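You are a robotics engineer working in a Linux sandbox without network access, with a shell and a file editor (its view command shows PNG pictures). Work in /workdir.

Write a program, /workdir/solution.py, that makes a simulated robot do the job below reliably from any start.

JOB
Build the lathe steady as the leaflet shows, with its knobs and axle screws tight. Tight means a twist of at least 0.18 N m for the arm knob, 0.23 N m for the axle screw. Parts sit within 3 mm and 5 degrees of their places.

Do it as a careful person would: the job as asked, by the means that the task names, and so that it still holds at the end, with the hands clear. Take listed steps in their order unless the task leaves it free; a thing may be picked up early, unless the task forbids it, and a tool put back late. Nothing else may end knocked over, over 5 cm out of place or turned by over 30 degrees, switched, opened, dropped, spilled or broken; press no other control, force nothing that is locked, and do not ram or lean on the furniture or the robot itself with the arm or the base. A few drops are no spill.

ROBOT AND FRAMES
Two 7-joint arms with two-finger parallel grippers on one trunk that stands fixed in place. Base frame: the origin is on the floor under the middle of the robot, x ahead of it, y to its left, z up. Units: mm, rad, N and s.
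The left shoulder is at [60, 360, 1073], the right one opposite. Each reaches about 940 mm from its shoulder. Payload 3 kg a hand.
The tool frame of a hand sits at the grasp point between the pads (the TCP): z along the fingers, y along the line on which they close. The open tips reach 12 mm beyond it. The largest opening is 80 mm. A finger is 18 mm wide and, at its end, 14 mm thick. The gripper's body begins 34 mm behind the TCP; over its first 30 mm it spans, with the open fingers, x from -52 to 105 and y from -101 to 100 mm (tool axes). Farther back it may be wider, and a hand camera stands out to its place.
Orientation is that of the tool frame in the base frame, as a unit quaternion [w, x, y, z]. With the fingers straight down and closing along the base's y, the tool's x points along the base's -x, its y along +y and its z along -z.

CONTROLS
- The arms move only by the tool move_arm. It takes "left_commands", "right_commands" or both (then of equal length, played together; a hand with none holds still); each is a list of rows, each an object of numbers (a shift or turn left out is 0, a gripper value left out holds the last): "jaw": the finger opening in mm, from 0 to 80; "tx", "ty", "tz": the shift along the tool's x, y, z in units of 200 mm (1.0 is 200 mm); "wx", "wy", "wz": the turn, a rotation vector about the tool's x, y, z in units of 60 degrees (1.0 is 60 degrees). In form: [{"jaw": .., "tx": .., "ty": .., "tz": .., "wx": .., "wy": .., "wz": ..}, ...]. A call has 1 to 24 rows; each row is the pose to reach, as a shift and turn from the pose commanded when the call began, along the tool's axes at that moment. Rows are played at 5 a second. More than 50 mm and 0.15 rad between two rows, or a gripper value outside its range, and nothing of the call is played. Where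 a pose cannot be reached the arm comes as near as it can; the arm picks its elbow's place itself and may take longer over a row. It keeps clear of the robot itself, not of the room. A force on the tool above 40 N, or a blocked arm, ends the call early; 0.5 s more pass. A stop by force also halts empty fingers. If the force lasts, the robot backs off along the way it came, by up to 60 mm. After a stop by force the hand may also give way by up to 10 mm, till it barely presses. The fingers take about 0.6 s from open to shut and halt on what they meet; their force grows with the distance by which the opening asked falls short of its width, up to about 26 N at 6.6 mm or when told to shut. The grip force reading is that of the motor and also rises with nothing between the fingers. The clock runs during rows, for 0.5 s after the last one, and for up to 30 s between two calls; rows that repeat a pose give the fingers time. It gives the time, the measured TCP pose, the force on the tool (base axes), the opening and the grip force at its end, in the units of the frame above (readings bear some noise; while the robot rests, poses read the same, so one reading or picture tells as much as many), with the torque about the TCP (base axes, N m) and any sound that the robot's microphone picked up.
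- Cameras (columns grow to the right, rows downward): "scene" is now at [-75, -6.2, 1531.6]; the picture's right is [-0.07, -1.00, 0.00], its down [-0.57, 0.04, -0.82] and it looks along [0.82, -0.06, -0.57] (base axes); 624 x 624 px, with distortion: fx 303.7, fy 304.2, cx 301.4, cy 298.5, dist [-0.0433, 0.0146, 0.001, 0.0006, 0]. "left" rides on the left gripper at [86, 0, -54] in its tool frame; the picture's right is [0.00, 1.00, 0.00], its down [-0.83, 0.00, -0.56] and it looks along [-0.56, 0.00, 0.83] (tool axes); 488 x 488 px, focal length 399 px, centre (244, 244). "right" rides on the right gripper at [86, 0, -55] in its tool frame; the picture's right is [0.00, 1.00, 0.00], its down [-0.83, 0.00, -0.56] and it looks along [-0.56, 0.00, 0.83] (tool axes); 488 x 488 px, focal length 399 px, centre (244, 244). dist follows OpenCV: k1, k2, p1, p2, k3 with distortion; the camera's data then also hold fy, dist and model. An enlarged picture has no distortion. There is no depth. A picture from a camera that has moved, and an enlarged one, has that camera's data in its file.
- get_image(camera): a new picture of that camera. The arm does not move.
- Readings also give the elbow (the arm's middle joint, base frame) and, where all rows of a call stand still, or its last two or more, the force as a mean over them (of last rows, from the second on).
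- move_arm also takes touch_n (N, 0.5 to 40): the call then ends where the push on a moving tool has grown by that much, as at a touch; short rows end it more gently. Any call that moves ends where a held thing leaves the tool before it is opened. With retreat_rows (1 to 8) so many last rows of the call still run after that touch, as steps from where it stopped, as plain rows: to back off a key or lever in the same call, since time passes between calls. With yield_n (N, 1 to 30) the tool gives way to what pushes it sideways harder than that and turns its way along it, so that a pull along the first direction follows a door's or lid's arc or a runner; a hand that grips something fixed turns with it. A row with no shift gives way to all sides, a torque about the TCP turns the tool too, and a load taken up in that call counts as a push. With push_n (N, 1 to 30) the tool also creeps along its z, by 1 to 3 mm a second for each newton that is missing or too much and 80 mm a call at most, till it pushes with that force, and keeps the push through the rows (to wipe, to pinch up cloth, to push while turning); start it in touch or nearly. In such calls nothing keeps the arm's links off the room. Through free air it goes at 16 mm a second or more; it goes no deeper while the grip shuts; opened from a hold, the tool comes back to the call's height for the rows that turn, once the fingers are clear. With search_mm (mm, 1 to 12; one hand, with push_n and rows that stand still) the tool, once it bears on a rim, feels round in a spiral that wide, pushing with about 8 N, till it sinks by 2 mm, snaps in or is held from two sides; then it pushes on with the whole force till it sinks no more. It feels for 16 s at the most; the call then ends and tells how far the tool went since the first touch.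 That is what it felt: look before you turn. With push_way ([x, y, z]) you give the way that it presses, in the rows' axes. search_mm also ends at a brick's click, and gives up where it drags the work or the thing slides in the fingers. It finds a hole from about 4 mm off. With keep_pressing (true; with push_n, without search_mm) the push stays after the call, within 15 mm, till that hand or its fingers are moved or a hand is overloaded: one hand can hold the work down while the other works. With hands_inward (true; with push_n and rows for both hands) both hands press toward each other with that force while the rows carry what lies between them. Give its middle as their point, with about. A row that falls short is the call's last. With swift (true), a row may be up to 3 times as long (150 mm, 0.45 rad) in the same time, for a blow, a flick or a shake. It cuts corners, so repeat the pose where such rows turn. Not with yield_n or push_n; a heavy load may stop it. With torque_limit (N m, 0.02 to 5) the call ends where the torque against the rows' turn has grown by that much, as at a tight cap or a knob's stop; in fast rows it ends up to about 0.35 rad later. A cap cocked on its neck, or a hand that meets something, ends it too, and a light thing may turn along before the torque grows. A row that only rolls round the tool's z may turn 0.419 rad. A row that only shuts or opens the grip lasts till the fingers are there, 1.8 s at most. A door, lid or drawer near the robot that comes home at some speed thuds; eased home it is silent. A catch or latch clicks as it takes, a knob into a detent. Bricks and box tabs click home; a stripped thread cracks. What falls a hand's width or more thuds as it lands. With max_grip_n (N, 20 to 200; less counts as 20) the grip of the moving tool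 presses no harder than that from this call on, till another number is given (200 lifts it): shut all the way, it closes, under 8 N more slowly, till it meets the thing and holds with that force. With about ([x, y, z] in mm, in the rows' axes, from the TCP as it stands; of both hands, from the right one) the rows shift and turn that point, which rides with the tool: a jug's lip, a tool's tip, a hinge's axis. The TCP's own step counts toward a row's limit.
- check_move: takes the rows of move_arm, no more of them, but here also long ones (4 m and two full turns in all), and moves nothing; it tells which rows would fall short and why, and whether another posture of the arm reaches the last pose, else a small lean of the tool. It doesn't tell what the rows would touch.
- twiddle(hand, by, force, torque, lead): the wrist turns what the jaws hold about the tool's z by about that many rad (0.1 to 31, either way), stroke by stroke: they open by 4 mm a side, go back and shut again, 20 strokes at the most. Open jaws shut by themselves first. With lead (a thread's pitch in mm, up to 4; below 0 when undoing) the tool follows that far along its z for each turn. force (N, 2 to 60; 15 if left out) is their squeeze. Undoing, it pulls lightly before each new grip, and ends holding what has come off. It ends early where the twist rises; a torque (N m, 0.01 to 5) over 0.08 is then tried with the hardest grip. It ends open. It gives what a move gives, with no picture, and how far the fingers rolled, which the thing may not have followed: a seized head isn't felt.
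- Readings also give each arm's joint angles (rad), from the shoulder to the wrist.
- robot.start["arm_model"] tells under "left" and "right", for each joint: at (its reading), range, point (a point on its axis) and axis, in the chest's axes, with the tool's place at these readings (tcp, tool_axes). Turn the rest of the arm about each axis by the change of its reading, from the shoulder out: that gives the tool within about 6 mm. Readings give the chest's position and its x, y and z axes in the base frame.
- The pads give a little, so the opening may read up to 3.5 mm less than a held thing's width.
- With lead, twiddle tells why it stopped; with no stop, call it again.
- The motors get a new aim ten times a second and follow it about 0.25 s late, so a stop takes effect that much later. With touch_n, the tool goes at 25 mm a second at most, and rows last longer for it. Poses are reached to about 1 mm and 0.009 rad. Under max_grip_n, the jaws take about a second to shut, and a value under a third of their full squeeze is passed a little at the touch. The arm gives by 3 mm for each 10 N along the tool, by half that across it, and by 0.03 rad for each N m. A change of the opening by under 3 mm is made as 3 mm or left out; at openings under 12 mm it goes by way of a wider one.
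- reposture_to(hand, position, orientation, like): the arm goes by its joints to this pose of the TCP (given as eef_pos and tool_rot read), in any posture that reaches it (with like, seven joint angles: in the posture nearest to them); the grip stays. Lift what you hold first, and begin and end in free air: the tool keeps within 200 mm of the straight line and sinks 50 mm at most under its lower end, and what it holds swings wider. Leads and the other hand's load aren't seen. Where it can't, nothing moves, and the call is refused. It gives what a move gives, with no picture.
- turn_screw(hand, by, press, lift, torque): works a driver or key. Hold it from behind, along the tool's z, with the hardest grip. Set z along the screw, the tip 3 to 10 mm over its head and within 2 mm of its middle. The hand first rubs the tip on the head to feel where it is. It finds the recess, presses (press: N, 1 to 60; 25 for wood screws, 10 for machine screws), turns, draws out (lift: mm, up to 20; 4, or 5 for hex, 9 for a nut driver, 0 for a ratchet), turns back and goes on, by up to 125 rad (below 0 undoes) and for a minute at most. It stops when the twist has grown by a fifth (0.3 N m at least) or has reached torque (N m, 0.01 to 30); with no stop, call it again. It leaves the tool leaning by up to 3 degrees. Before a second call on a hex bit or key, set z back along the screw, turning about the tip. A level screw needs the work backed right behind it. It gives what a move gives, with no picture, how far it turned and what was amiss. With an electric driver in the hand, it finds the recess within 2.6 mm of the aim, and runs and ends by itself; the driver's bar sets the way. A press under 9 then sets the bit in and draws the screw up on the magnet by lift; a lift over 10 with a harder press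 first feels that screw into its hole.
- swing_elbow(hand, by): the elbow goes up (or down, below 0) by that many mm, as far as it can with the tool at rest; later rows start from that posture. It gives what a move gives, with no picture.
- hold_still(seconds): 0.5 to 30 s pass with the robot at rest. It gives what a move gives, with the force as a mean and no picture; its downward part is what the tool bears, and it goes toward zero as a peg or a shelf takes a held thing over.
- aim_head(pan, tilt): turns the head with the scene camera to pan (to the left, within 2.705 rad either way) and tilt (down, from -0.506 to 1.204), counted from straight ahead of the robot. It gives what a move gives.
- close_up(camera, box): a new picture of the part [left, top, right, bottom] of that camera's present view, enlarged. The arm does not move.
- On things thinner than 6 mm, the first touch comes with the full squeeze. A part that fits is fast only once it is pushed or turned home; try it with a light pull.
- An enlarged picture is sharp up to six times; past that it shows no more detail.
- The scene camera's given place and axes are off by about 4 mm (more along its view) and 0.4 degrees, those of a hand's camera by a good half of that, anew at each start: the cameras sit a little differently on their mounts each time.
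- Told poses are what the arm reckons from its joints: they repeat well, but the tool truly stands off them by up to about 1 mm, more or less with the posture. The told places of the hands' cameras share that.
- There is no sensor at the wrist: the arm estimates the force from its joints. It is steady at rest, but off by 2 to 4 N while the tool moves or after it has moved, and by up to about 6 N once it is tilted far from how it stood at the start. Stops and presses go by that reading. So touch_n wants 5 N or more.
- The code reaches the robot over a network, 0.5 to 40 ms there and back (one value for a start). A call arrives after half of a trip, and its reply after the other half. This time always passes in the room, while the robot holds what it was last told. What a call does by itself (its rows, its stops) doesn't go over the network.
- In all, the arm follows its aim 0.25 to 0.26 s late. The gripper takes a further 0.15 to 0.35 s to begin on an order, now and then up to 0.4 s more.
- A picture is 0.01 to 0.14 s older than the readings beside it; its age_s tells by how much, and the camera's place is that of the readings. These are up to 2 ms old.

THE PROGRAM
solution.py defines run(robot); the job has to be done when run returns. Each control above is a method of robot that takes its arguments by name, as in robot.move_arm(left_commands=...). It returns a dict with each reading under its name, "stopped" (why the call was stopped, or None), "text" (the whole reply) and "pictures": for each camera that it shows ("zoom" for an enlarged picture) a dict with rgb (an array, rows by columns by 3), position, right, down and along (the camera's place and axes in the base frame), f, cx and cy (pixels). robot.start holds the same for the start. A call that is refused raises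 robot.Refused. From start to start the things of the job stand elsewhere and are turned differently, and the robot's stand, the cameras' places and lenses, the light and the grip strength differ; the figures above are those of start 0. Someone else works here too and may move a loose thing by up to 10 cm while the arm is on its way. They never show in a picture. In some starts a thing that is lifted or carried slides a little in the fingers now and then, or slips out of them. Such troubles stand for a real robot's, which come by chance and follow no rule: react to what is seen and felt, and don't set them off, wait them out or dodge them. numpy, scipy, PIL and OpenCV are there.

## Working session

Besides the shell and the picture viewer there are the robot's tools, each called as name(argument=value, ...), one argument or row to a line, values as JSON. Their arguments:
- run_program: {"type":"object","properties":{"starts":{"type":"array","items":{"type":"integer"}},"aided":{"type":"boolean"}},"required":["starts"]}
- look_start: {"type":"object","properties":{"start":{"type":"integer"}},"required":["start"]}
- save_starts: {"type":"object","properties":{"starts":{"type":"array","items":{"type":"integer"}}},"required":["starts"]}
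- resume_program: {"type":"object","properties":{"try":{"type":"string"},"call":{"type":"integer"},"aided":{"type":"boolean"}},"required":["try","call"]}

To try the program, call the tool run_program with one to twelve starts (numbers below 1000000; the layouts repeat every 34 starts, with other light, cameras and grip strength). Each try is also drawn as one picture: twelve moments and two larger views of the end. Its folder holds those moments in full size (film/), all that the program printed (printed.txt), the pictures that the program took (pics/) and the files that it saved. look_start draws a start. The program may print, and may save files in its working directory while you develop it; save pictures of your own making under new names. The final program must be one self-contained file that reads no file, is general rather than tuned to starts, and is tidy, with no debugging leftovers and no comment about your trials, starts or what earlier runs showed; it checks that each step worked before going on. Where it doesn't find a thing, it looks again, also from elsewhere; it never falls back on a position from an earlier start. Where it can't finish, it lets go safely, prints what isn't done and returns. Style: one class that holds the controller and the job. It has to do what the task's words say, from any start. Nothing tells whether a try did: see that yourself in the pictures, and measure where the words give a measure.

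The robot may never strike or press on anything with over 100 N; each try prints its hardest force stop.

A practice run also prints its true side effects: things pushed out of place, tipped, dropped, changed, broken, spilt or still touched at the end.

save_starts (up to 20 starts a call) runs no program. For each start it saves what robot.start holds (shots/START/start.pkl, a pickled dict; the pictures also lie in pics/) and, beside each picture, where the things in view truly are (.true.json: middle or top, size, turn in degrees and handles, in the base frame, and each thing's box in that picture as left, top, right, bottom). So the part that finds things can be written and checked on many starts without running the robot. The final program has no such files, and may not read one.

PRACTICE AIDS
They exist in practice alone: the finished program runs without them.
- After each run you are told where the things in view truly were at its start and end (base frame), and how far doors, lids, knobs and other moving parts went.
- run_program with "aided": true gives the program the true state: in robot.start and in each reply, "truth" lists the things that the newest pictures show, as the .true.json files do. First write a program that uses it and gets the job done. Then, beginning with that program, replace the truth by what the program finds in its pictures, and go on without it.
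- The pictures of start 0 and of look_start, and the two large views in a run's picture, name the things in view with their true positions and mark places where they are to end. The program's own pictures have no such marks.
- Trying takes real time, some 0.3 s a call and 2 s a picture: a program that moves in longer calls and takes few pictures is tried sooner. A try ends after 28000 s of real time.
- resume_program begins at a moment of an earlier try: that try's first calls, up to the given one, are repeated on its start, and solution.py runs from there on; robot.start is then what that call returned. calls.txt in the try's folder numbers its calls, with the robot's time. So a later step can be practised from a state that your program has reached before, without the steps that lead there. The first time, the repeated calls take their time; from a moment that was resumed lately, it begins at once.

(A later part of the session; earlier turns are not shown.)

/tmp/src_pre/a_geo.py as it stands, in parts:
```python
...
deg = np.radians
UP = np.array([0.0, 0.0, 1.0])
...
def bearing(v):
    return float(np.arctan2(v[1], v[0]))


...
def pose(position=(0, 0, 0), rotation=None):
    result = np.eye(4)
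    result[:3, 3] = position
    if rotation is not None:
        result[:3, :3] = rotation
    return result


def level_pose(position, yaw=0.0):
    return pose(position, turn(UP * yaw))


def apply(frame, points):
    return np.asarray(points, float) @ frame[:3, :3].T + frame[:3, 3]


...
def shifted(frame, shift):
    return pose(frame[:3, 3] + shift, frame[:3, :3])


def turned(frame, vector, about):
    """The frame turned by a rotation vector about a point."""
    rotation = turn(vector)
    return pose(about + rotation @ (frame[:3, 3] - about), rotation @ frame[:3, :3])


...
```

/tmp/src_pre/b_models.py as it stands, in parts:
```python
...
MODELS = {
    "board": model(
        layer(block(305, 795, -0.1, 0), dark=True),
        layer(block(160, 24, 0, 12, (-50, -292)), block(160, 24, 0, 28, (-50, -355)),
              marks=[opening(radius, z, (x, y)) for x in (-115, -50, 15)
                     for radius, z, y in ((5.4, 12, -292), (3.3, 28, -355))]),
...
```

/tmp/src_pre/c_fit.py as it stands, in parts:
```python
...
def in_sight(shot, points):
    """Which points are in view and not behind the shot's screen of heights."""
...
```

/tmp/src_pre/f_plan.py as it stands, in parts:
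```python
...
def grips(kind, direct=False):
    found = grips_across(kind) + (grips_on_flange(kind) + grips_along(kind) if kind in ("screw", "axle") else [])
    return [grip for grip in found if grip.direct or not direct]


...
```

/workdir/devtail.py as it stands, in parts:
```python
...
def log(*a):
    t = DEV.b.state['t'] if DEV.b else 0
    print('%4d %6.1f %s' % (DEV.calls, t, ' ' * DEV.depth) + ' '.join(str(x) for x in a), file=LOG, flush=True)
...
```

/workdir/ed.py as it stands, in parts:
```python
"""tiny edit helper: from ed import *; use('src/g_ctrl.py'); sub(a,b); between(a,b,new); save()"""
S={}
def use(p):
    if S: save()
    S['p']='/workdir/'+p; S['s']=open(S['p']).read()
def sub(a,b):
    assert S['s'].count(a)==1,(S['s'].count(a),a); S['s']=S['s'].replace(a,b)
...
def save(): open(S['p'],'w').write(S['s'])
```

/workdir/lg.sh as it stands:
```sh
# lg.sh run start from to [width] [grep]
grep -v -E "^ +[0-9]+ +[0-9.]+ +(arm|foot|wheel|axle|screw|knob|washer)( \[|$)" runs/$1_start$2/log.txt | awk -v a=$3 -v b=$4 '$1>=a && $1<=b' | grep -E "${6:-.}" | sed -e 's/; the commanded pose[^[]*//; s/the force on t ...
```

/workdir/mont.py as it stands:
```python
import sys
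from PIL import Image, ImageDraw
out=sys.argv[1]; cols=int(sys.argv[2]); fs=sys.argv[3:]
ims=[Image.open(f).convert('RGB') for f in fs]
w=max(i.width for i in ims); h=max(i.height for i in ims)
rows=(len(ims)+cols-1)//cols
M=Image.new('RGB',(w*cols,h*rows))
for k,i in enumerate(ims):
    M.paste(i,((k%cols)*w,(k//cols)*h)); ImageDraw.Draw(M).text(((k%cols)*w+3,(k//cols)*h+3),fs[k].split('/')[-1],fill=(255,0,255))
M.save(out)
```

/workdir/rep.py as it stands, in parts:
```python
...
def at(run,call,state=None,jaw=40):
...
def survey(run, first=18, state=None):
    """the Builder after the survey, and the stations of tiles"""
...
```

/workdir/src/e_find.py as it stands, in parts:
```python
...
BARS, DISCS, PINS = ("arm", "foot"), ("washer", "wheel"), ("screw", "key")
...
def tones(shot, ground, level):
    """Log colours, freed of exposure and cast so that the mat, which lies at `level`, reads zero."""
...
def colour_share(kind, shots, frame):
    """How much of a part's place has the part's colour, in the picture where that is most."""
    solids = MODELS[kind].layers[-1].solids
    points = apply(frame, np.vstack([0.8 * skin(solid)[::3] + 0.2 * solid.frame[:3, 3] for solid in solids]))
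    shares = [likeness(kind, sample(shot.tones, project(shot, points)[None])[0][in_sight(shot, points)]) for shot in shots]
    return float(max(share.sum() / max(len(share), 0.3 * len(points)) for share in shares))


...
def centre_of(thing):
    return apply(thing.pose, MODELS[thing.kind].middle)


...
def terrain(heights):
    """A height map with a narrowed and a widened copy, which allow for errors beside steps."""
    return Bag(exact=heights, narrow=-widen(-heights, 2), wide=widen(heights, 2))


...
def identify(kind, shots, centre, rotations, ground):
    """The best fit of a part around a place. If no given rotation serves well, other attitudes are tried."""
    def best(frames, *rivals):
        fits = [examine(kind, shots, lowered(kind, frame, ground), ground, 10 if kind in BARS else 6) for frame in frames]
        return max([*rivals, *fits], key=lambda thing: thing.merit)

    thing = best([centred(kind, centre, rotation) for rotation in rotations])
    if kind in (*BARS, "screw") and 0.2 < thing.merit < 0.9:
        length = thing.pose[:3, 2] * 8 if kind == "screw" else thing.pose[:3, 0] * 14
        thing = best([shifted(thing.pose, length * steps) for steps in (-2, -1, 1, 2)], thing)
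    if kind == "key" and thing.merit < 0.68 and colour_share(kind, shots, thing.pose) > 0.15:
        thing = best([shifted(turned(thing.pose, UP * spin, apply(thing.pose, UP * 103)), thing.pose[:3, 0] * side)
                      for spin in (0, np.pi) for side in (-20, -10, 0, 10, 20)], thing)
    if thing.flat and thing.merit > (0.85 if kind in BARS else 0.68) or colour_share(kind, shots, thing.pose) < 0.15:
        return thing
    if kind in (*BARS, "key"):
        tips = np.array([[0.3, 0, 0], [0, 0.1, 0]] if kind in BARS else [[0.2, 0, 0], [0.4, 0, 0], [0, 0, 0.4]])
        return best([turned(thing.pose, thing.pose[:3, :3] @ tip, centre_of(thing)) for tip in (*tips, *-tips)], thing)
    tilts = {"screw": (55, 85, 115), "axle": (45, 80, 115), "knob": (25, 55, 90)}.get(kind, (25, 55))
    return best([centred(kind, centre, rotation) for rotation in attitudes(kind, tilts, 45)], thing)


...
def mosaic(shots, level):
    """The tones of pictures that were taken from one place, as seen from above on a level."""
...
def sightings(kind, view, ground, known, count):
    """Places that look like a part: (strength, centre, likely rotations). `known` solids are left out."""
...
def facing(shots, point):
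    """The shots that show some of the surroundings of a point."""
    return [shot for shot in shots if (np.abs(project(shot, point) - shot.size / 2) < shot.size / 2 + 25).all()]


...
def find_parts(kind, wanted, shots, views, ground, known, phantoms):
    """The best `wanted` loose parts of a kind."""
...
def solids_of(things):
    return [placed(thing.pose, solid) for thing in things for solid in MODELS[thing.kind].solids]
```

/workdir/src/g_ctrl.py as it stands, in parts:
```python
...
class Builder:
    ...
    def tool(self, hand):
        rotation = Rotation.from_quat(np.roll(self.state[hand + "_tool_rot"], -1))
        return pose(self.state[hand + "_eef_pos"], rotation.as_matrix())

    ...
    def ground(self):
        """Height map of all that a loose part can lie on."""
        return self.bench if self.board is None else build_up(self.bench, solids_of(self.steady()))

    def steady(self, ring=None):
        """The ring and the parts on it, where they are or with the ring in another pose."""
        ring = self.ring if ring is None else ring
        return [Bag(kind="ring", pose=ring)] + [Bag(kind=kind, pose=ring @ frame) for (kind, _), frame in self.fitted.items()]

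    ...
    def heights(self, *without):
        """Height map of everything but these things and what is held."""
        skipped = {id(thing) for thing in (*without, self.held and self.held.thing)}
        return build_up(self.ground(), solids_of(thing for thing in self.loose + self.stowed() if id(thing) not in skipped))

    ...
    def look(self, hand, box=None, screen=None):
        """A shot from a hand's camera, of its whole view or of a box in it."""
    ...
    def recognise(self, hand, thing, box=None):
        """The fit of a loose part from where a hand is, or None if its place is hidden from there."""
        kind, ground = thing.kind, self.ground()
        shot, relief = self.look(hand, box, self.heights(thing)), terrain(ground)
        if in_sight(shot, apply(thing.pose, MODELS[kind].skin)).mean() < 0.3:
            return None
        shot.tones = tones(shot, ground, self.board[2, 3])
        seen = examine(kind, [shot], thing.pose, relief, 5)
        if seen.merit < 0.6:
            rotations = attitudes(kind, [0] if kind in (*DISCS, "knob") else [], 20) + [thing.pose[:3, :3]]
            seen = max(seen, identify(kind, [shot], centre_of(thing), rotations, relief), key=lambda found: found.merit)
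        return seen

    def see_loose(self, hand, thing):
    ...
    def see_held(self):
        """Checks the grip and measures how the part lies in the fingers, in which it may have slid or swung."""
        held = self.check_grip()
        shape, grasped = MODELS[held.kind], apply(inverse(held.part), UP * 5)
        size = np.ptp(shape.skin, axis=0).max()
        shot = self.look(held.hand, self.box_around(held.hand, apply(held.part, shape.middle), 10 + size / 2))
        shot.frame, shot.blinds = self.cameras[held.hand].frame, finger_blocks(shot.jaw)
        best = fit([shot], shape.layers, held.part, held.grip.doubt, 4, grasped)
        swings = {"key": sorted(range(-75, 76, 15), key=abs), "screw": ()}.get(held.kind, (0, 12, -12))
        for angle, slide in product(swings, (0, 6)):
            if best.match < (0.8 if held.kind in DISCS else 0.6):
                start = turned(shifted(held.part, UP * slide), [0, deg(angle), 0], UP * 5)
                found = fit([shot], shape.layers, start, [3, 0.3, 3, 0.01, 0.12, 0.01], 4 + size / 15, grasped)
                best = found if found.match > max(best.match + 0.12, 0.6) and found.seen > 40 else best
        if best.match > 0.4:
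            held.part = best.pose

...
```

```bash
cd /workdir; grep -n '!!' runs/033_start4[5-8]/log.txt | cut -c1-170; grep END runs/033_start4[5-8]/log.txt | cut -c1-120; ./lg.sh 033 45 44 150 190 | grep -v TRUE | head -70
```

```text
runs/033_start45/log.txt:57: 111  211.2   !! mount RuntimeError('the foot would not go on its seat') 
runs/033_start45/log.txt:473: 746 1405.2   !! pick RuntimeError('the screw is not where it was') 
runs/033_start45/log.txt:500: 788 1494.2   !! pick RuntimeError('the screw is not where it was') 
runs/033_start45/log.txt:598: 961 1812.3   !! take_key RuntimeError('the key did not come out') 
runs/033_start46/log.txt:192: 293  547.2   !! pick RuntimeError('the knob is not where it was') 
runs/033_start45/log.txt:1029 2025.3 END undone [] real 2185 cpu 154
runs/033_start46/log.txt: 899 1812.0 END undone [] real 2076 cpu 135
runs/033_start47/log.txt: 924 1869.7 END undone [] real 2119 cpu 121
runs/033_start48/log.txt:1001 1917.4 END undone [] real 2053 cpu 128
 49 65.3 fit fit_board d [ 0.48 0.65 -0. ] r [0. 0. 0.] match 0.88/2620
 49 65.3 fit_key [ 865.4 -389.9 751.7] tilt2.1>-129 yaw90.2 match 0.90/343
 49 65.3 fit_key [ 865.4 -389.9 752.3] tilt2.2>-135 yaw90.2 match 0.90/329
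 49 65.3 stock: ring [ 754.7 -113.7 748.5] tilt0.0>0 yaw-90.1 key [ 865.4 -389.9 752.3] tilt2.2>-135 yaw90.2 missing {}
 49 65.3 key
 49 65.3 >add foot
 49 65.3 <plan_clearing PLAN idx None cost 5.5 | washer [598.7 -75.1 747.5] tilt38.2>179 yaw139.6 m0.92 | pick left [595.5 -75. 762.1] yaw0 lean2>0 g(-36, 0)[ 6.5 0. 13.4] open42 | put left 
 53 97.8 seen washer [598.4 -75.9 748.1] tilt41.3>178 yaw137.8 m0.94 d [-0.51 -0.77 0.44]
 56 102.9 lower left off [-0.03 -0.07 -0.16] rot 0.6 F [-1.0, -1.6, 1.7] str 595
 57 104.4 shut 24.7
 58 106.6 <pick True 
 60 109.9 fit see_held d [1.43 0.08 1.06] r [-0.1 0.5 0. ] match 0.96/119 of 
 63 114.8 lower left off [-0.08 -0.5 0.37] rot 0.3 F [-2.2, -0.1, 1.4] str 653
 65 118.1 >slide_ring [ 722.7 -131.7 748.5] tilt0.0>0 yaw-63.1
 68 125.5 fit sight_ring d [ 1.03 -0.52 -0.02] r [0.2] match 0.77/502 of 77 77 76 46 43
 71 131.0 lower right off [-0.08 -0.36 -0.31] rot 0.3 F [-0.8, -1.6, -0.3] str 680
 72 132.3 shut 55.1
 76 140.7 fit sight_ring d [ 0.49 -0.68 0.02] r [0.1] match 0.73/520 of 73 73 73 45 44
 76 140.7 <plan PLAN idx 0 cost 3.9 | foot [702.3 323.6 739.5] tilt0.0>-93 yaw-175.7 m0.65 | pick left [722.2 325.1 762. ] yaw4 lean0>86 g(0, 0)[20. 0. 22.5] open44 | put left [681. -3.8 789
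 79 147.0 seen foot [699.4 322.5 739.5] tilt0.0>-157 yaw-175.8 m0.62 d [-2.93 -1.16 0. ]
 82 152.2 lower left off [-0.12 -0.02 -0.23] rot 0.5 F [-2.1, -0.4, 1.5] str 581
 83 154.0 shut 27.7
 84 156.1 <pick True 
 84 156.1 >mount 0
 86 158.5 fit see_held d [-0.4 -0.03 -0.55] r [-0. -0. -0.1] match 0.62/366 of 
 87 158.5 fit sight_ring d [-0.56 0.73 -0.04] r [-0.3] match 0.80/125 of 
 87 158.5 fit seat_in d [ 0.03 0.01 -0. ] r [-0. -0. -0.] match 0.76/73
 90 164.4 * {'touch_n': 8.0} [681.5 -3.1 804.2] yaw26 lean0>129 F [-1.8, -0.6, 2.1] Tz 0.08 w 27.7 row 6: TOUCH
 90 164.4 lower left off [ 0.57 -0.11 15.77] rot 0.3 F [-1.8, -0.6, 2.1] str 636
 91 173.4 * {'push_n': 15, 'search_mm': 3} [684.3 -0.2 791.6] yaw25 lean5>-156 F [-2.3, -0.9, 0.1] Tz 0.11 w 27.7 row 3: it sank and bears again, or is held from two sides['the left tool wen
 92 174.2 <insert False 
 95 177.7 fit see_held d [ 3.51 0.03 -3.6 ] r [0. 8. 0.] match 0.63/319 of 12 53 51 63
 96 177.7 fit sight_ring d [1.93 0.95 0. ] r [-1.3] match 0.85/87 of 
 96 177.7 fit seat_in d [0.04 0.02 0. ] r [0. 0. 0.] match 0.82/43
 99 183.9 * {'touch_n': 8.0} [686.5 -0.7 804. ] yaw25 lean7>24 F [-1.4, -0.3, 1.3] Tz 0.12 w 27.7 row 7: TOUCH
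 99 183.9 lower left off [-0.03 0.09 16.14] rot 0.0 F [-1.4, -0.3, 1.3] str 625
 100 193.0 * {'push_n': 15, 'search_mm': 3} [685.3 -2.8 791.1] yaw25 lean0>-167 F [-1.1, 0.8, 3.4] Tz 0.04 w 27.7 row 3: it sank and bears again, or is held from two sides['the left tool wen
 101 193.7 <insert False 
 104 197.2 fit see_held d [ 1.38 -0. -2.42] r [0. 5. 0.1] match 0.57/319 of 13 57 53 18 15 10 7
 105 197.2 fit sight_ring d [-0.54 -0.1 -0. ] r [-0.1] match 0.49/103 of 48 40 27 34 33
 105 197.2 fit seat_in d [0.59 0.01 0. ] r [ 0. 0. -0.] match 0.23/47
 108 203.6 * {'touch_n': 8.0} [687. -0.9 805.1] yaw25 lean7>26 F [-0.8, -0.1, 2.0] Tz -0.05 w 27.7 row 6: TOUCH
 108 203.6 lower left off [ 0.84 -0.05 17.24] rot 0.3 F [-0.8, -0.1, 2.0] str 625
 109 208.3 * {'push_n': 15, 'search_mm': 3} [685.3 -2.1 790.9] yaw24 lean3>31 F [-1.4, 0.6, 0.1] Tz 0.02 w 27.5 row 3: it sank and bears again, or is held from two sides['the left tool went 
 110 209.1 <insert False 
 111 211.2 !! mount RuntimeError('the foot would not go on its seat') 
 111 211.2 >regroup
 114 216.0 fit see_held d [ 2.91 0.01 -4.22] r [-0. 8.3 0.1] match 0.51/320 of 10 50 6 17 38 10 8
 117 221.2 lower left off [ 0.28 -0.12 2.77] rot 0.2 F [-3.8, -1.4, 6.7] str 581
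 143 250.5 fit fit_board d [-0.29 0.41 -0. ] r [ 0. 0. -0.] match 0.87/1122
 143 250.5 fit regroup d [-0.29 0.33 0. ] r [-0. 0. -0.1] match 0.89/2839
 143 250.5 fit_key [ 865.3 -389.8 752.3] tilt2.4>-145 yaw89.9 match 0.86/124
 143 250.5 stock: ring [ 724.2 -130.5 748.5] tilt0.0>71 yaw-65.0 key [ 865.3 -389.8 752.3] tilt2.4>-145 yaw89.9 missing {}
 143 250.5 key
 143 250.5 >add foot
 143 250.5 <plan PLAN idx 0 cost 4.4 | foot [697.5 323. 739.5] tilt0.0>-71 yaw4.4 m0.65 | pick left [697.5 323. 762. ] yaw4 lean0>108 g(0, 0)[ 0. 0. 22.5] open40 | put left [667.6 -9. 789. ]
 147 263.0 seen foot [695.5 321.9 739.5] tilt0.0>92 yaw4.2 m0.55 d [-2.07 -1.08 0.01]
 148 264.7 * swing_elbow {'by': 300} [697.4 323. 816.9] yaw4 lean0>-69 F [0.3, 0.6, 1.7] Tz 0.02 w 39.8 None ['left hand out of reach, approached as far as the arm can: row 1']
```

```bash
cd /workdir && ./lg.sh 033 45 147 170 190 | grep -v TRUE | head -24; cd runs/033_start45; python3 ../../mont.py ../../pics/m.png 3 f0079_pick.jpg f0086_see_held.jpg f0095_see_held.jpg f0096_sight_ring.jpg f0147_pick.jpg $(ls f01[5-6]*see_held.jpg | head -1)
```

```text
 147 263.0 seen foot [695.5 321.9 739.5] tilt0.0>92 yaw4.2 m0.55 d [-2.07 -1.08 0.01]
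 148 264.7 * swing_elbow {'by': 300} [697.4 323. 816.9] yaw4 lean0>-69 F [0.3, 0.6, 1.7] Tz 0.02 w 39.8 None ['left hand out of reach, approached as far as the arm can: row 1']
 152 270.9 lower left off [-0.88 0.74 0.66] rot 0.3 F [-2.0, -0.3, 1.4] str 542
 153 272.2 shut 27.7
 154 274.4 <pick True 
 154 274.4 >mount 0
 156 280.0 fit see_held d [-0.98 -0.03 0.45] r [-0. 0.1 -0. ] match 0.93/273 of 
 157 280.0 fit sight_ring d [-0.62 -0.68 -0.02] r [-0.1] match 0.74/130 of 74 74 62 48 32
 157 280.0 fit seat_in d [-0.03 -0.02 0. ] r [-0. -0. -0.] match 0.88/73
 160 287.6 lower left off [-0.08 -0.14 0.48] rot 0.3 F [-2.1, 1.4, 2.7] str 628
 160 287.6 <insert True 
 163 291.1 fit sight_ring d [0.41 0.69 0.02] r [0.3] match 0.79/578 of 78 78 78 34 28
 163 291.1 fit seat_in d [-0.18 -0.09 0. ] r [ 0. 0. -0.] match 0.95/251
 163 291.1 fit see_seated d [0.08 0.05 0.07] r [-0.1] match 0.94/324 of 
 163 291.1 >add arm
 163 291.1 <plan PLAN idx 2 cost 4.1 | arm [755.6 225.5 748.5] tilt0.0>-121 yaw-90.0 m0.94 | pick left [755.6 225.5 765.2] yaw-90 lean0>58 g(0, 0)[ 0. 0. 16.7] open44 | put left [ 637.3 -123
 165 294.6 seen arm [755.4 224.6 748.5] tilt0.0>85 yaw-90.2 m0.99 d [-0.24 -0.9 0.01]
 168 299.8 lower left off [0.25 0.82 0.36] rot 0.2 F [-1.0, 0.5, 1.0] str 628
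 169 301.1 shut 27.0
 170 303.3 <pick True 
 170 303.3 >mount 2
```

View /workdir/pics/m.png

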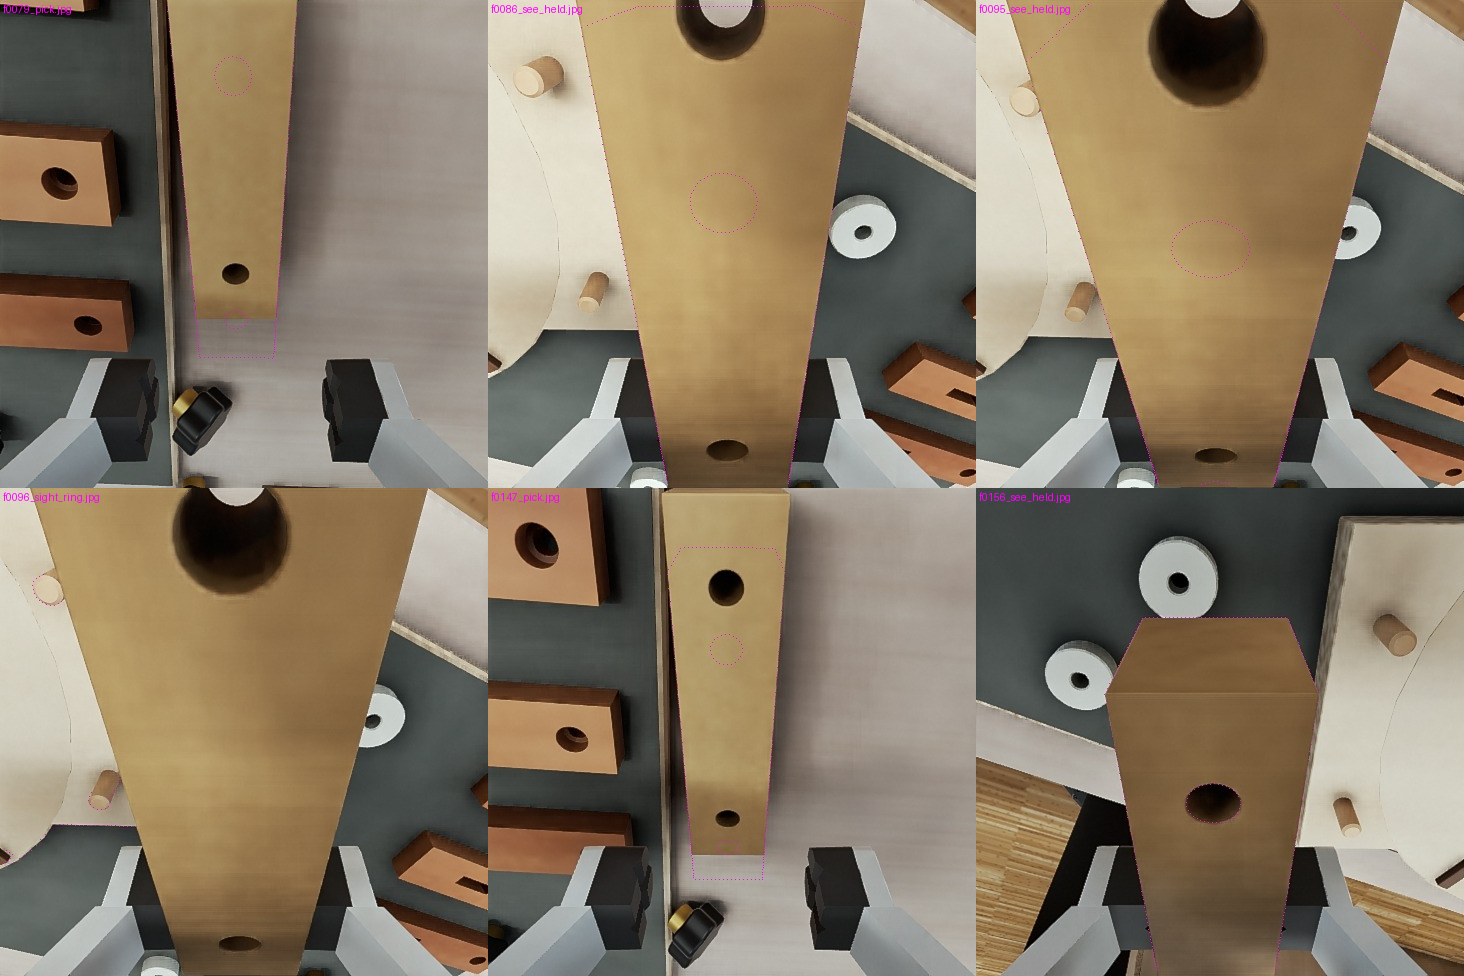

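```bash
cd /workdir && sed -n 1,30p runs/033_start45/log.txt | cut -c1-220 | grep -E "foot|inspect|seen"; grep -n "foot" runs/033_start45/log.txt | head -8 | cut -c1-200; cat > /tmp/k.py <<'EOF'
exec(open('/workdir/rep.py').read())
b,st=survey('033_start45'); tiles=sum(st,[]); ground=b.ground(); relief=terrain(ground)
for t in tiles: t.screen,t.tones=ground,tones(t,ground,b.board[2,3])
F=level_pose([678,322,739.5],deg(4))
for dx in (0,10,20,24):
    r=examine('foot',facing(tiles,F[:3,3]),shifted(F,[dx,0,0]),relief,10); print(dx,r.pose[:3,3],r.merit,r.flat,colour_share('foot',facing(tiles,F[:3,3]),r.pose))
views=[mosaic(s,b.board[2,3]+6) for s in st]
_ex=examine
def examine(k,s,f,g,re):
    r=_ex(k,s,f,g,re); print('  ex',f[:3,3],round(np.degrees(bearing(f[:3,0]))),'->',r.pose[:3,3],round(r.merit,2),r.flat); return r
known=solids_of([t for t in b.loose if t.kind=='arm']+b.steady())
for v in views[:3]:
    for s,c,rot in list(sightings('foot',v,relief,known,2)): print('sight',round(s,2),c)
print([(centre_of(t),t.merit) for t in find_parts('foot',1,tiles,views,relief,known,[])])
EOF
python3 /tmp/k.py
```

```text
  49   65.3      foot [702 324 755] t0 m0.65;
  49   65.3 >add foot
  53   97.8   seen washer [598.4 -75.9 748.1] tilt41.3>178 yaw137.8 m0.94 d [-0.51 -0.77  0.44]
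  76  140.7  <plan PLAN idx 0 cost 3.9 | foot [702.3 323.6 739.5] tilt0.0>-93 yaw-175.7 m0.65 | pick left [722.2 325.1 762. ] yaw4 lean0>86 g(0, 0)[20.   0.  22.5] open44 | put left [681.   -3.8 789. ] yaw26 lean0>-20 g(
10:  49   65.3      foot [702 324 755] t0 m0.65;
17:  49   65.3 >add foot
30:  76  140.7  <plan PLAN idx 0 cost 3.9 | foot [702.3 323.6 739.5] tilt0.0>-93 yaw-175.7 m0.65 | pick left [722.2 325.1 762. ] yaw4 lean0>86 g(0, 0)[20.   0.  22.5] open44 | put left [681.   -3.8 78
31:  79  147.0   seen foot [699.4 322.5 739.5] tilt0.0>-157 yaw-175.8 m0.62 d [-2.93 -1.16  0.  ]
57: 111  211.2   !! mount RuntimeError('the foot would not go on its seat') 
66: 143  250.5      foot [698 323 755] t0 m0.65;
73: 143  250.5 >add foot
74: 143  250.5  <plan PLAN idx 0 cost 4.4 | foot [697.5 323.  739.5] tilt0.0>-71 yaw4.4 m0.65 | pick left [697.5 323.  762. ] yaw4 lean0>108 g(0, 0)[ 0.   0.  22.5] open40 | put left [667.6  -9.  789.
0 [676.91 322.42 739.5 ] 0.9555764198303223 True 0.9953136444091797
10 [676.91 322.42 739.5 ] 0.95557701587677 True 0.9953136444091797
20 [698.83 324.08 739.5 ] 0.641825795173645 True 0.8503739237785339
24 [700.83 324.24 739.5 ] 0.6524184942245483 True 0.8396120071411133
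sight 0.09 [563.31 103.26 754.5 ]
sight 0.07 [563.31  63.26 754.5 ]
sight 0.58 [676.71 325.14 754.5 ]
sight 0.35 [716.72 329.14 754.5 ]
sight 0.69 [677.5  321.78 754.5 ]
sight 0.46 [717.51 323.78 754.5 ]
  ex [677.5  321.78 748.5 ] 10 -> [676.56 325.31 739.5 ] 0.37 True
  ex [677.5  321.78 748.5 ] -170 -> [676.57 325.31 739.5 ] 0.37 True
  ex [704.28 329.28 739.5 ] -172 -> [700.83 324.25 739.5 ] 0.65 True
  ex [690.42 327.29 739.5 ] -172 -> [681.09 322.76 739.5 ] 0.68 True
  ex [662.71 323.33 739.5 ] -172 -> [661.3  321.29 739.5 ] 0.6 True
  ex [648.85 321.34 739.5 ] -172 -> [653.   320.67 739.5 ] 0.58 True
  ex [681.43 318.34 743.64] -176 -> [676.96 321.71 739.5 ] 0.76 True
  ex [682.59 322.88 745.49] -176 -> [676.91 322.42 739.5 ] 0.96 True
  ex [680.76 327.18 743.64] -176 -> [676.9  322.53 739.5 ] 0.96 True
  ex [679.6  322.65 745.49] -176 -> [676.91 322.42 739.5 ] 0.96 True
[(array([676.91, 322.42, 754.5 ]), 0.9555772542953491)]
```

```bash
cd /workdir && cat > stats.py <<'EOF'
import glob,re,sys,collections,numpy as np
S=collections.defaultdict(list)
for f in sorted(sum([glob.glob(f'runs/{r}_*/log.txt') for r in sys.argv[1:]],[])):
    kind=None
    for l in open(f):
        m=re.search(r'seen (\w+) .* m(-?[\d.]+) d',l)
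        if m: kind=m[1]; S['seen',kind].append(float(m[2]))
        if '>take_key' in l: kind='key'
        m=re.search(r'fit see_held .* match ([\d.]+)/',l)
        if m: S['held',kind].append(float(m[1]))
        m=re.search(r'fit see_seated .* match ([\d.]+)/',l)
        if m: S['seated',kind].append(float(m[1]))
        m=re.search(r'fit sight_ring .* match ([\d.]+)/',l)
        if m: S['ring',''].append(float(m[1]))
for k in sorted(S): v=np.sort(S[k]); print(k,len(v),'low',*['%.2f'%x for x in v[:7]],'| q10 %.2f med %.2f'%(np.percentile(v,10),np.median(v)))
EOF
python3 stats.py 030 031 033; ./lg.sh 033 45 740 812 200 | grep -v -E "TRUE|fit_|lower" | head -40;  ./lg.sh 033 45 950 1029 220 | grep -v -E "TRUE" | head -30
```

```text
('held', 'arm') 52 low 0.67 0.79 0.83 0.84 0.86 0.86 0.88 | q10 0.86 med 0.91
('held', 'axle') 80 low 0.77 0.78 0.78 0.78 0.79 0.79 0.79 | q10 0.81 med 0.88
('held', 'foot') 16 low 0.51 0.57 0.62 0.63 0.89 0.92 0.93 | q10 0.59 med 0.94
('held', 'key') 54 low 0.77 0.77 0.77 0.78 0.78 0.78 0.78 | q10 0.78 med 0.81
('held', 'knob') 55 low 0.28 0.31 0.44 0.61 0.64 0.66 0.66 | q10 0.66 med 0.74
('held', 'screw') 58 low 0.26 0.36 0.41 0.45 0.46 0.51 0.58 | q10 0.56 med 0.86
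('held', 'washer') 53 low 0.75 0.79 0.79 0.81 0.82 0.83 0.84 | q10 0.83 med 0.91
('held', 'wheel') 39 low 0.75 0.82 0.84 0.85 0.86 0.86 0.86 | q10 0.86 med 0.90
('ring', '') 751 low 0.49 0.51 0.53 0.54 0.58 0.58 0.59 | q10 0.71 med 0.80
('seated', 'axle') 38 low 0.60 0.62 0.64 0.69 0.78 0.82 0.82 | q10 0.75 med 0.89
('seated', 'foot') 12 low 0.94 0.94 0.94 0.95 0.95 0.96 0.96 | q10 0.94 med 0.96
('seated', 'knob') 108 low 0.79 0.79 0.82 0.82 0.83 0.83 0.83 | q10 0.85 med 0.91
('seated', 'screw') 104 low 0.26 0.29 0.30 0.31 0.32 0.57 0.58 | q10 0.59 med 0.66
('seated', 'washer') 36 low 0.83 0.84 0.84 0.85 0.85 0.85 0.85 | q10 0.85 med 0.87
('seated', 'wheel') 33 low 0.75 0.76 0.77 0.78 0.79 0.79 0.79 | q10 0.78 med 0.82
('seen', 'arm') 54 low 0.00 0.62 0.85 0.87 0.88 0.88 0.90 | q10 0.89 med 0.98
('seen', 'axle') 63 low 0.52 0.57 0.61 0.71 0.75 0.76 0.77 | q10 0.77 med 0.85
('seen', 'foot') 14 low 0.55 0.60 0.62 0.95 0.97 0.98 0.99 | q10 0.61 med 0.99
('seen', 'knob') 58 low 0.00 0.38 0.63 0.66 0.66 0.67 0.67 | q10 0.67 med 0.82
('seen', 'screw') 74 low 0.00 0.00 0.00 0.04 0.22 0.32 0.38 | q10 0.48 med 0.83
('seen', 'washer') 54 low 0.78 0.83 0.87 0.91 0.92 0.93 0.93 | q10 0.93 med 0.99
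('seen', 'wheel') 40 low 0.00 0.83 0.83 0.86 0.87 0.87 0.88 | q10 0.87 med 0.93
 743 1393.0 fit sight_ring d [0.54 0.45 0.04] r [-0.4] match 0.87/865 of 
 743 1393.0 fit seat_in d [ 0.18 -0.14 0. ] r [-0. -0. 0.] match 0.74/227
 743 1393.0 fit see_seated d [-0.14 0.06 0.47] r [-1.2] match 0.63/63 of 
 743 1393.0 >add screw
 743 1393.0 <plan PLAN idx None cost 11.1 | screw [ 710.9 -428.1 751.3] tilt80.0>-7 yaw8.4 m0.78 | pick right [ 732.2 -424.5 761.6] yaw83 lean0>53 g(0, 0)[-6.2 6.8 22.1] open59 | put right [ 692.1 -32
 746 1405.2 seen screw [ 711.9 -427.9 751.3] tilt80.0>-7 yaw3.4 m0.04 d [1.05 0.32 0. ]
 746 1405.2 !! pick RuntimeError('the screw is not where it was') 
 746 1405.2 >regroup
 767 1435.2 fit regroup d [-0.2 0.04 0. ] r [-0. -0. 0.1] match 0.87/4497
 767 1435.2 stock: ring [ 725.5 -131.3 748.7] tilt0.0>20 yaw-68.0 key [ 864.7 -389.5 752.7] tilt1.8>-119 yaw90.4 missing {}
 767 1435.2 key
 767 1435.2 >add screw
 767 1435.2 <plan PLAN idx None cost 17.5 | screw [ 686.8 -436.6 751.3] tilt80.0>175 yaw-128.2 m0.77 | pick right [ 667.1 -426.1 762.7] yaw-97 lean7>82 g(7, 0)[-9.7 -6.6 22.2] open51 | put right [ 664
 770 1456.6 seen screw [ 687.3 -435.6 751.2] tilt80.0>177 yaw-125.5 m0.38 d [ 0.53 0.16 -0. ]
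 774 1464.2 shut 7.0
 775 1466.3 <pick True 
 778 1472.9 fit see_held d [-2.63 -0.29 -4.1 ] r [-6.1 -4.6 3.9] match 0.41/19 of 
 783 1481.8 <plan PLAN idx 1 cost 7.4 | screw [ 644.8 -355.6 751.3] tilt80.0>0 yaw-10.5 m0.77 | pick right [ 667.8 -355.5 764. ] yaw-179 lean16>-179 g(-63, 0)[ 8.5 0. 24.8] open13 | put right [744.3 -
 785 1485.8 seen screw [ 646. -360.1 749.6] tilt76.3>3 yaw-1.5 m0.00 d [ 0.88 -3.36 -0.43]
 785 1485.8 <pick False 
 785 1485.8 <plan PLAN idx None cost 16.9 | screw [ 691. -353.5 774.6] tilt120.3>179 yaw-29.7 m0.77 | pick right [ 676.1 -350.9 774.9] yaw-8 lean20>-57 g(-108, 0)[ 8.1 0. 12.7] open21 | put right [ 66
 788 1494.2 seen screw [ 692.8 -351.4 770.2] tilt105.4>179 yaw-50.9 m0.00 d [-0.25 2.05 0.59]
 788 1494.2 !! pick RuntimeError('the screw is not where it was') 
 788 1494.2 >regroup
 791 1500.8 * reposture_to {'position': [500.0, -420.0, 1040.0], 'orientation': [0.0, 0.0, 1.0, 0.0], 'like': [-0.049, -0.178, 0.003, 2.227, 0.0, 1.093, -0.047]} [ 499.6 -420. 1039.3] yaw0 lean0>45 F 
 810 1523.8 fit regroup d [0.13 0.68 0. ] r [-0. -0. -0.] match 0.86/4492
 810 1523.8 stock: ring [ 725.6 -130.7 748.7] tilt0.0>23 yaw-68.0 key [ 864.7 -389.4 752.7] tilt1.7>-107 yaw90.4 missing {}
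 810 1523.8 key
 810 1523.8 >add screw
 810 1523.8 <plan PLAN idx 1 cost 6.3 | screw [ 625.5 -355. 751.3] tilt80.0>3 yaw-12.6 m0.88 | pick right [ 648.4 -353.5 764. ] yaw-176 lean16>-176 g(-63, 0)[ 8.5 0. 24.8] open17 | put right [744.5 -9
 812 1534.1 seen screw [ 626.4 -355.4 751.3] tilt78.5>3 yaw-2.2 m0.91 d [ 0.85 -0.37 0.5 ]
 950 1791.8 shut 8.5
 954 1799.7 fit sight_ring d [-0.05 0.09 -0.02] r [0.3] match 0.86/1023 of 
 954 1799.7 fit seat_in d [ 0.09 -0.1 0. ] r [ 0. 0. -0.] match 0.75/256
 954 1799.7 fit see_seated d [-0.38 0.09 -0.31] r [-2.6] match 0.66/64 of 
 954 1799.7 >tighten_screw 0
 954 1799.7 >take_key
 956 1803.5 fit_key [ 864.9 -389.9 751.3] tilt1.7>-107 yaw90.5 match 0.92/164
 959 1808.7 lower right off [ 0.22 -0.12 -0.37] rot 0.3 F [-0.3, -0.4, -0.7] str 709
 960 1810.6 shut 19.7
 961 1812.3 * {} [ 862.4 -394.2 914.2] yaw-89 lean2>40 F [0.4, -0.6, -0.4] Tz -0.15 w 0.0 row 7: the held thing left the tool
 961 1812.3 !! take_key RuntimeError('the key did not come out') 
 961 1812.3 >regroup
 982 1840.4 fit fit_board d [ 0.64 -0.21 -0. ] r [0. 0. 0.] match 0.89/1953
 982 1840.4 fit regroup d [ 0.5 0.25 -0. ] r [-0. -0. -0.1] match 0.84/4559
 982 1840.4 fit_key [ 864.3 -389.4 752.6] tilt2.9>-59 yaw89.8 match 0.87/372
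 982 1840.4 stock: ring [ 726.5 -132. 748.7] tilt0.0>50 yaw-68.4 key [ 864.3 -389.4 752.6] tilt2.9>-59 yaw89.8 missing {}
 982 1840.4 key
 982 1840.4 >tighten_screw 0
 982 1840.4 >take_key
 985 1857.4 fit_key [ 864.7 -390. 751.8] tilt2.2>-68 yaw89.7 match 0.96/165
 988 1862.6 lower right off [ 0.31 -0.31 0.36] rot 0.3 F [0.1, 0.0, -1.5] str 709
 989 1864.1 shut 19.7
 992 1872.0 fit see_held d [ 0.83 -0.15 0.86] r [0. 0.2 0.1] match 0.82/195 of 
 993 1872.0 fit sight_ring d [-0.08 -0.56 0.02] r [-0.1] match 0.92/987 of 
 993 1872.0 fit seat_in d [ 0.11 -0.14 0. ] r [-0. 0. -0.] match 0.95/115
 995 1875.8 lower right off [ 0.23 -0.18 0.12] rot 0.3 F [0.3, -1.4, -0.6] str 622
 996 1894.9 * turn_screw {'by': 60.0, 'press': 10.0, 'lift': 5.0, 'torque': 0.33} [ 743. -171.6 911.2] yaw12 lean0>114 F [0.0, -0.2, -1.2] Tz -0.01 w 19.6 the twist has grown ['turned: 0.332']
 996 1894.9 >free_key 0
 999 1901.0 fit sight_ring d [ 0.06 -0.17 0.03] r [0.1] match 0.92/950 of 
 999 1901.0 >tighten_screw 1
```

```bash
cd /workdir && grep -n "screw \[" runs/033_start45/log.txt | grep -v -E "plan|seen" | cut -c1-150; ./lg.sh 033 45 660 745 260 'plan|seen s|shut|see_held|!!'; cd runs/033_start45; python3 ../../mont.py ../../pics/m.png 3 f0746_pick.jpg f0770_pick.jpg f0778_see_held.jpg f0785_pick.jpg f0788_pick.jpg f0812_pick.jpg
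```

```text
13:  49   65.3      screw [ 806 -521  746] t79 m0.78; [ 731 -431  755] t79 m0.78; [ 666 -435  755] t80 m0.74;
69: 143  250.5      screw [ 806 -521  746] t79 m0.78; [ 731 -431  755] t79 m0.78; [ 666 -435  755] t80 m0.74;
483: 767 1435.2      screw [ 666 -435  755] t80 m0.77; [ 731 -431  755] t80 m0.77;
511: 810 1523.8      screw [ 731 -430  755] t79 m0.86; [ 646 -354  755] t79 m0.88;
 665 1247.7 shut 36.6
 668 1251.8 fit see_held d [-0.51 -0.09 -0.79] r [ 0.1 -0.8 0. ] match 0.92/187 of 
 675 1263.9 <plan PLAN idx 0 cost 8.5 | screw [ 809. -500.9 742.3] tilt80.0>-98 yaw-94.1 m0.78 | pick right [ 805.5 -523.7 755.4] yaw-98 lean25>81 g(54, 0)[-8.9 0. 25. ] open21 | put right [ 740. -178.2 818.8] yaw82 lean53>82 g(54, 0)[-8.9 0. 25. ] open21 
 678 1273.2 seen screw [ 809.4 -500.7 742.3] tilt80.0>-99 yaw-65.0 m0.87 d [ 0.18 0.23 -0.02]
 682 1280.4 shut 3.2
 687 1290.0 fit see_held d [-0.46 0.02 -0.39] r [-0. -2.2 0.1] match 0.96/36 of 
 704 1320.6 shut 8.5
 709 1329.8 shut 8.5
 714 1338.5 shut 8.5
 719 1348.0 shut 8.5
 724 1357.3 shut 7.7
 729 1366.1 shut 8.2
 734 1375.2 shut 8.2
 739 1385.1 shut 8.3
 743 1393.0 <plan PLAN idx None cost 11.1 | screw [ 710.9 -428.1 751.3] tilt80.0>-7 yaw8.4 m0.78 | pick right [ 732.2 -424.5 761.6] yaw83 lean0>53 g(0, 0)[-6.2 6.8 22.1] open59 | put right [ 692.1 -325.9 765.5] yaw123 lean8>120 g(0, 0)[-6.2 6.8 22.1] open59 (5
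```

View /workdir/pics/m.png

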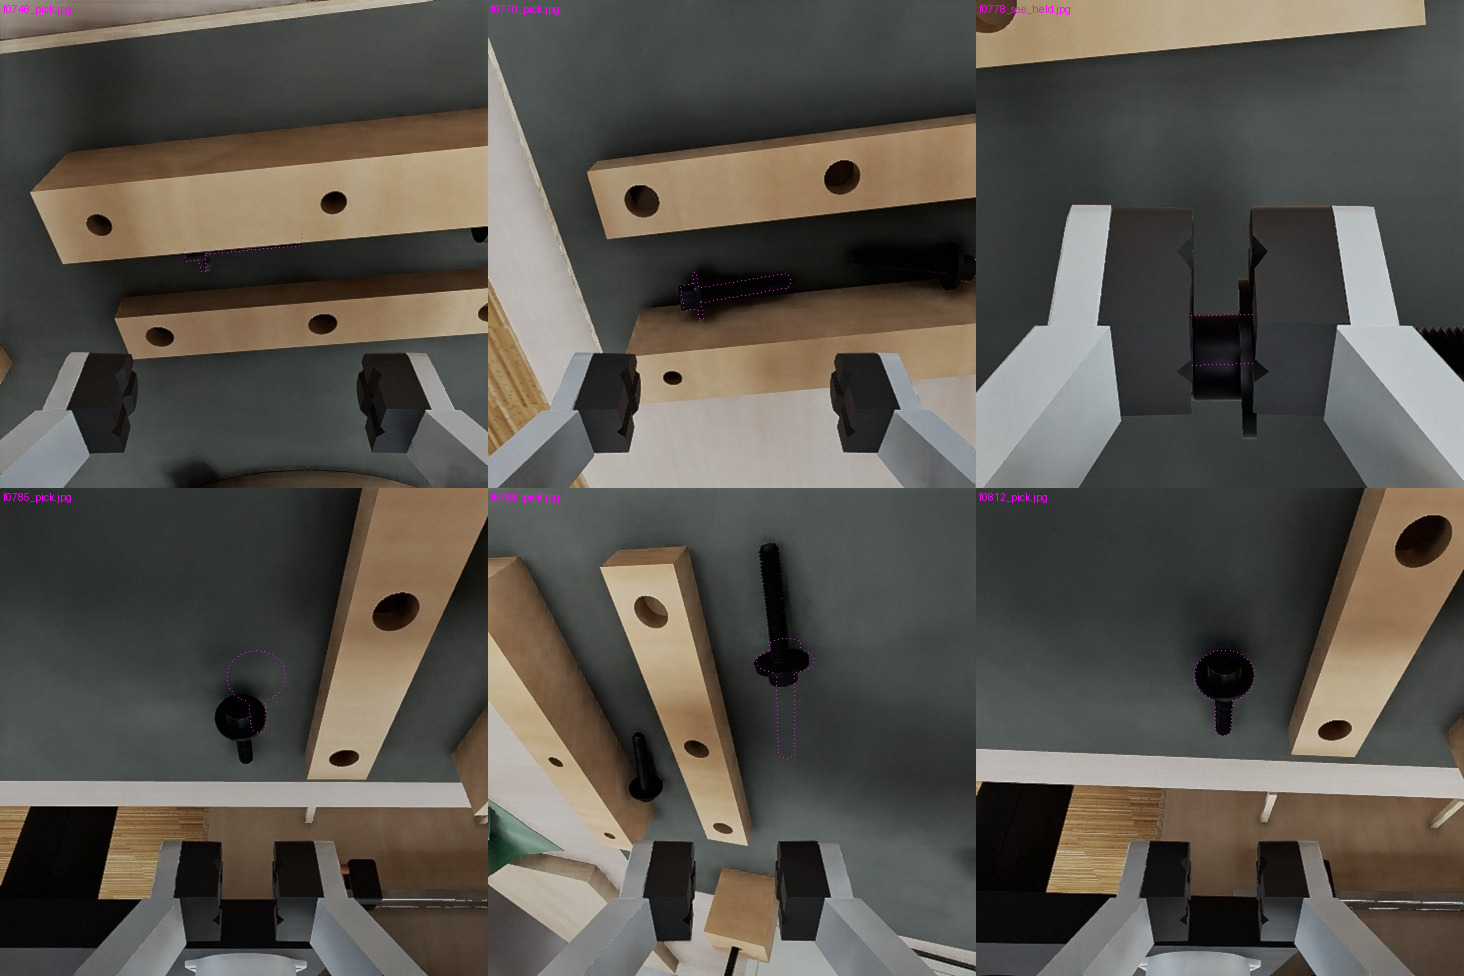

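```bash
cd /workdir && cat > /tmp/e.py <<'EOF'
from ed import *
use('src/e_find.py')
sub('''    if kind in (*BARS, "screw") and 0.2 < thing.merit < 0.9:
        length = thing.pose[:3, 2] * 8 if kind == "screw" else thing.pose[:3, 0] * 14
        thing = best([shifted(thing.pose, length * steps) for steps in (-2, -1, 1, 2)], thing)
''','''    for _ in range(2 if kind in BARS else kind == "screw"):  # a long part also fits fairly well beside its place, lengthwise
        if 0.2 < thing.merit < 0.9:
            length = thing.pose[:3, 2] * 8 if kind == "screw" else thing.pose[:3, 0] * 12
            thing = best([shifted(thing.pose, length * steps) for steps in (-2, -1, 0, 1, 2)], thing)
''')
save()
use('src/g_ctrl.py')
sub('''        if in_sight(shot, apply(thing.pose, MODELS[kind].skin)).mean() < 0.3:
            return None
''','''        shown = in_sight(shot, apply(thing.pose, MODELS[kind].skin)).mean()
        if shown < 0.3:
            return None
''')
sub('''        if seen.merit < 0.6:
            rotations''','''        if seen.merit < (0.8 if kind in BARS else 0.6):
            rotations''')
sub('''key=lambda found: found.merit)
        return seen
''','''key=lambda found: found.merit)
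        return seen if seen.merit > 0.3 or shown > 0.6 or kind in BARS else None
''')
sub('''        for angle, slide in product(swings, (0, 6)):
            if best.match < (0.8 if held.kind in DISCS else 0.6):
                start = turned(shifted(held.part, UP * slide), [0, deg(angle), 0], UP * 5)
                found''','''        starts = [shifted(held.part, [slide, 0, 0]) for slide in (9, -9, 18, -18) if held.kind in BARS]
        starts += [turned(shifted(held.part, UP * slide), [0, deg(angle), 0], UP * 5) for angle, slide in product(swings, (0, 6))]
        for start in starts:
            if best.match < (0.8 if held.kind in BARS + DISCS else 0.6):
                found''')
save()
EOF
PYTHONPATH=. python3 /tmp/e.py
cat > /tmp/k.py <<'EOF'
exec(open('/workdir/rep.py').read())
import time
run='033_start45'
b=at(run,79,state=49,jaw=44); t=[t for t in b.loose if t.kind=='foot'][0]; r=b.recognise('left',t); print(centre_of(t),'->',centre_of(r),r.merit)
b=at(run,86,state=49,jaw=27.7); g=[g for g in grips('foot',True) if np.allclose(g.tool[:3,3],[20,0,22.5])][0]
b.held=Bag(thing=t,kind='foot',hand='left',grip=g,part=g.part); b.check_grip=lambda:b.held; b.see_held(); print((b.held.part-g.part)[:3,3])
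b=at(run,746,jaw=59)
for t in [t for t in b.loose if t.kind=='screw']:
    shot=b.look('right',None,b.heights(t)); r=b.recognise('right',t); print(centre_of(t),in_sight(shot,apply(t.pose,MODELS['screw'].skin)).mean(),r and r.merit)
EOF
python3 /tmp/k.py; cat det.py | head -40; cat par.sh
```

```text
[702.3  323.61 754.53] -> [679.53 321.7  754.51] 0.9611537456512451
[20.77 -0.07 -0.56]
[ 731.37 -430.92  754.98] 0.5888888888888889 None
[ 665.64 -435.39  754.99] 0.04814814814814815 None
exec(open('/workdir/dat2.py').read())
COL={'arm':(255,0,255),'foot':(0,255,255),'wheel':(0,255,0),'knob':(255,255,0),'axle':(0,0,255),'screw':(255,0,0),'washer':(255,0,0)}
def scene(n):
    S=base(n); t0=time.time(); G=terrain(S.ground); S.G=G
    views=[mosaic(g,S.board[2,3]+6) for g in S.stations]; S.views=views
    known=[placed(S.board,s) for s in MODELS['board'].solids[1:]]+solids_of([S.key])+solids_of([S.ring])[1:]; S.things=[]; S.times={}
    for kind,c in COUNTS.items():
        t=time.time(); S.things+=find_parts(kind,c,S.tiles,views,G,known+solids_of(S.things),[]); S.times[kind]=round(time.time()-t,1)
    return S
def crop(S,t,size=150):
    c=centre_of(t); s=min(facing(S.tiles,c),key=lambda s:np.abs(project(s,c)-244).max()); p=project(s,c); r=(75 if t.kind in BARS else 32)*scale_at(s,c)
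    k=size/2/r; A=np.array([[k,0,size/2-k*p[0]],[0,k,size/2-k*p[1]]]); im=cv2.warpAffine(s.image.astype(np.uint8),A,(size,size))
    P,N,D=outline(s,MODELS[t.kind].layers,t.pose,4)
    for u in project(s,apply(t.pose,P)):
        x,y=np.round(A@[*u,1]).astype(int)
        if 0<=x<size and 0<=y<size: im[y,x]=COL[t.kind]
    cv2.putText(im,'%.2f %d%s'%(t.merit,round(np.degrees(tilt_of(t.pose))),'' if t.flat else '*'),(2,12),0,.42,(255,0,255),1); return im
if __name__=='__main__':
  ims=[]
  for n in [int(a) for a in sys.argv[1:]] or STARTS:
    S=scene(n); print('---',n,len(S.things),S.times)
    pickle.dump(Bag(board=S.board,ring=S.ring,key=S.key,things=S.things),open(f'/workdir/pics/scene{n}.pkl','wb'))
    for k in COUNTS:
        out=[]; T=[t for t in S.things if t.kind==k]
        for t in T:
            c=centre_of(t); u=min([u for u in S.truth if K.get(u['name'])==k],key=lambda u:np.linalg.norm(u['centre']-c)); e=np.linalg.norm(u['centre']-c); dt=np.degrees(tilt_of(t.pose))-u['tilt']
            bad=e>2.5 or abs(dt)>4 or (k=='arm' and abs(wrap(bearing(t.pose[:3,0])-deg(u['yaw'])))>.05)
            if e>30 and k in('knob','screw'): bad=False
            if bad or t.merit<.5: out.append('%.2f [e%.1f tilt %d%+.0f flat%d %s]'%(t.merit,e,u['tilt'],dt,t.flat,c.round()))
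        if out or len(T)<COUNTS[k]: print('  ',k,*out,'MISSING' if len(T)<COUNTS[k] else '')
        if k not in BARS: ims+=[crop(S,t,125) for t in T]+[np.zeros((9,9,3),np.uint8)]*(COUNTS[k]-len(T))
  sheet(ims,15)
#!/bin/bash
# run det.py in two halves
python3 det.py 11 12 13 14 > /tmp/a.txt 2>&1 & 
sleep 1; sed 's#sheet(ims,15)#sheet(ims,15,"/workdir/pics/m2.png")#' det.py > /tmp/det2.py; python3 /tmp/det2.py 15 16 17 4 > /tmp/b.txt 2>&1; wait
cat /tmp/a.txt /tmp/b.txt; python3 mont.py pics/m.png 1 pics/m.png pics/m2.png
```

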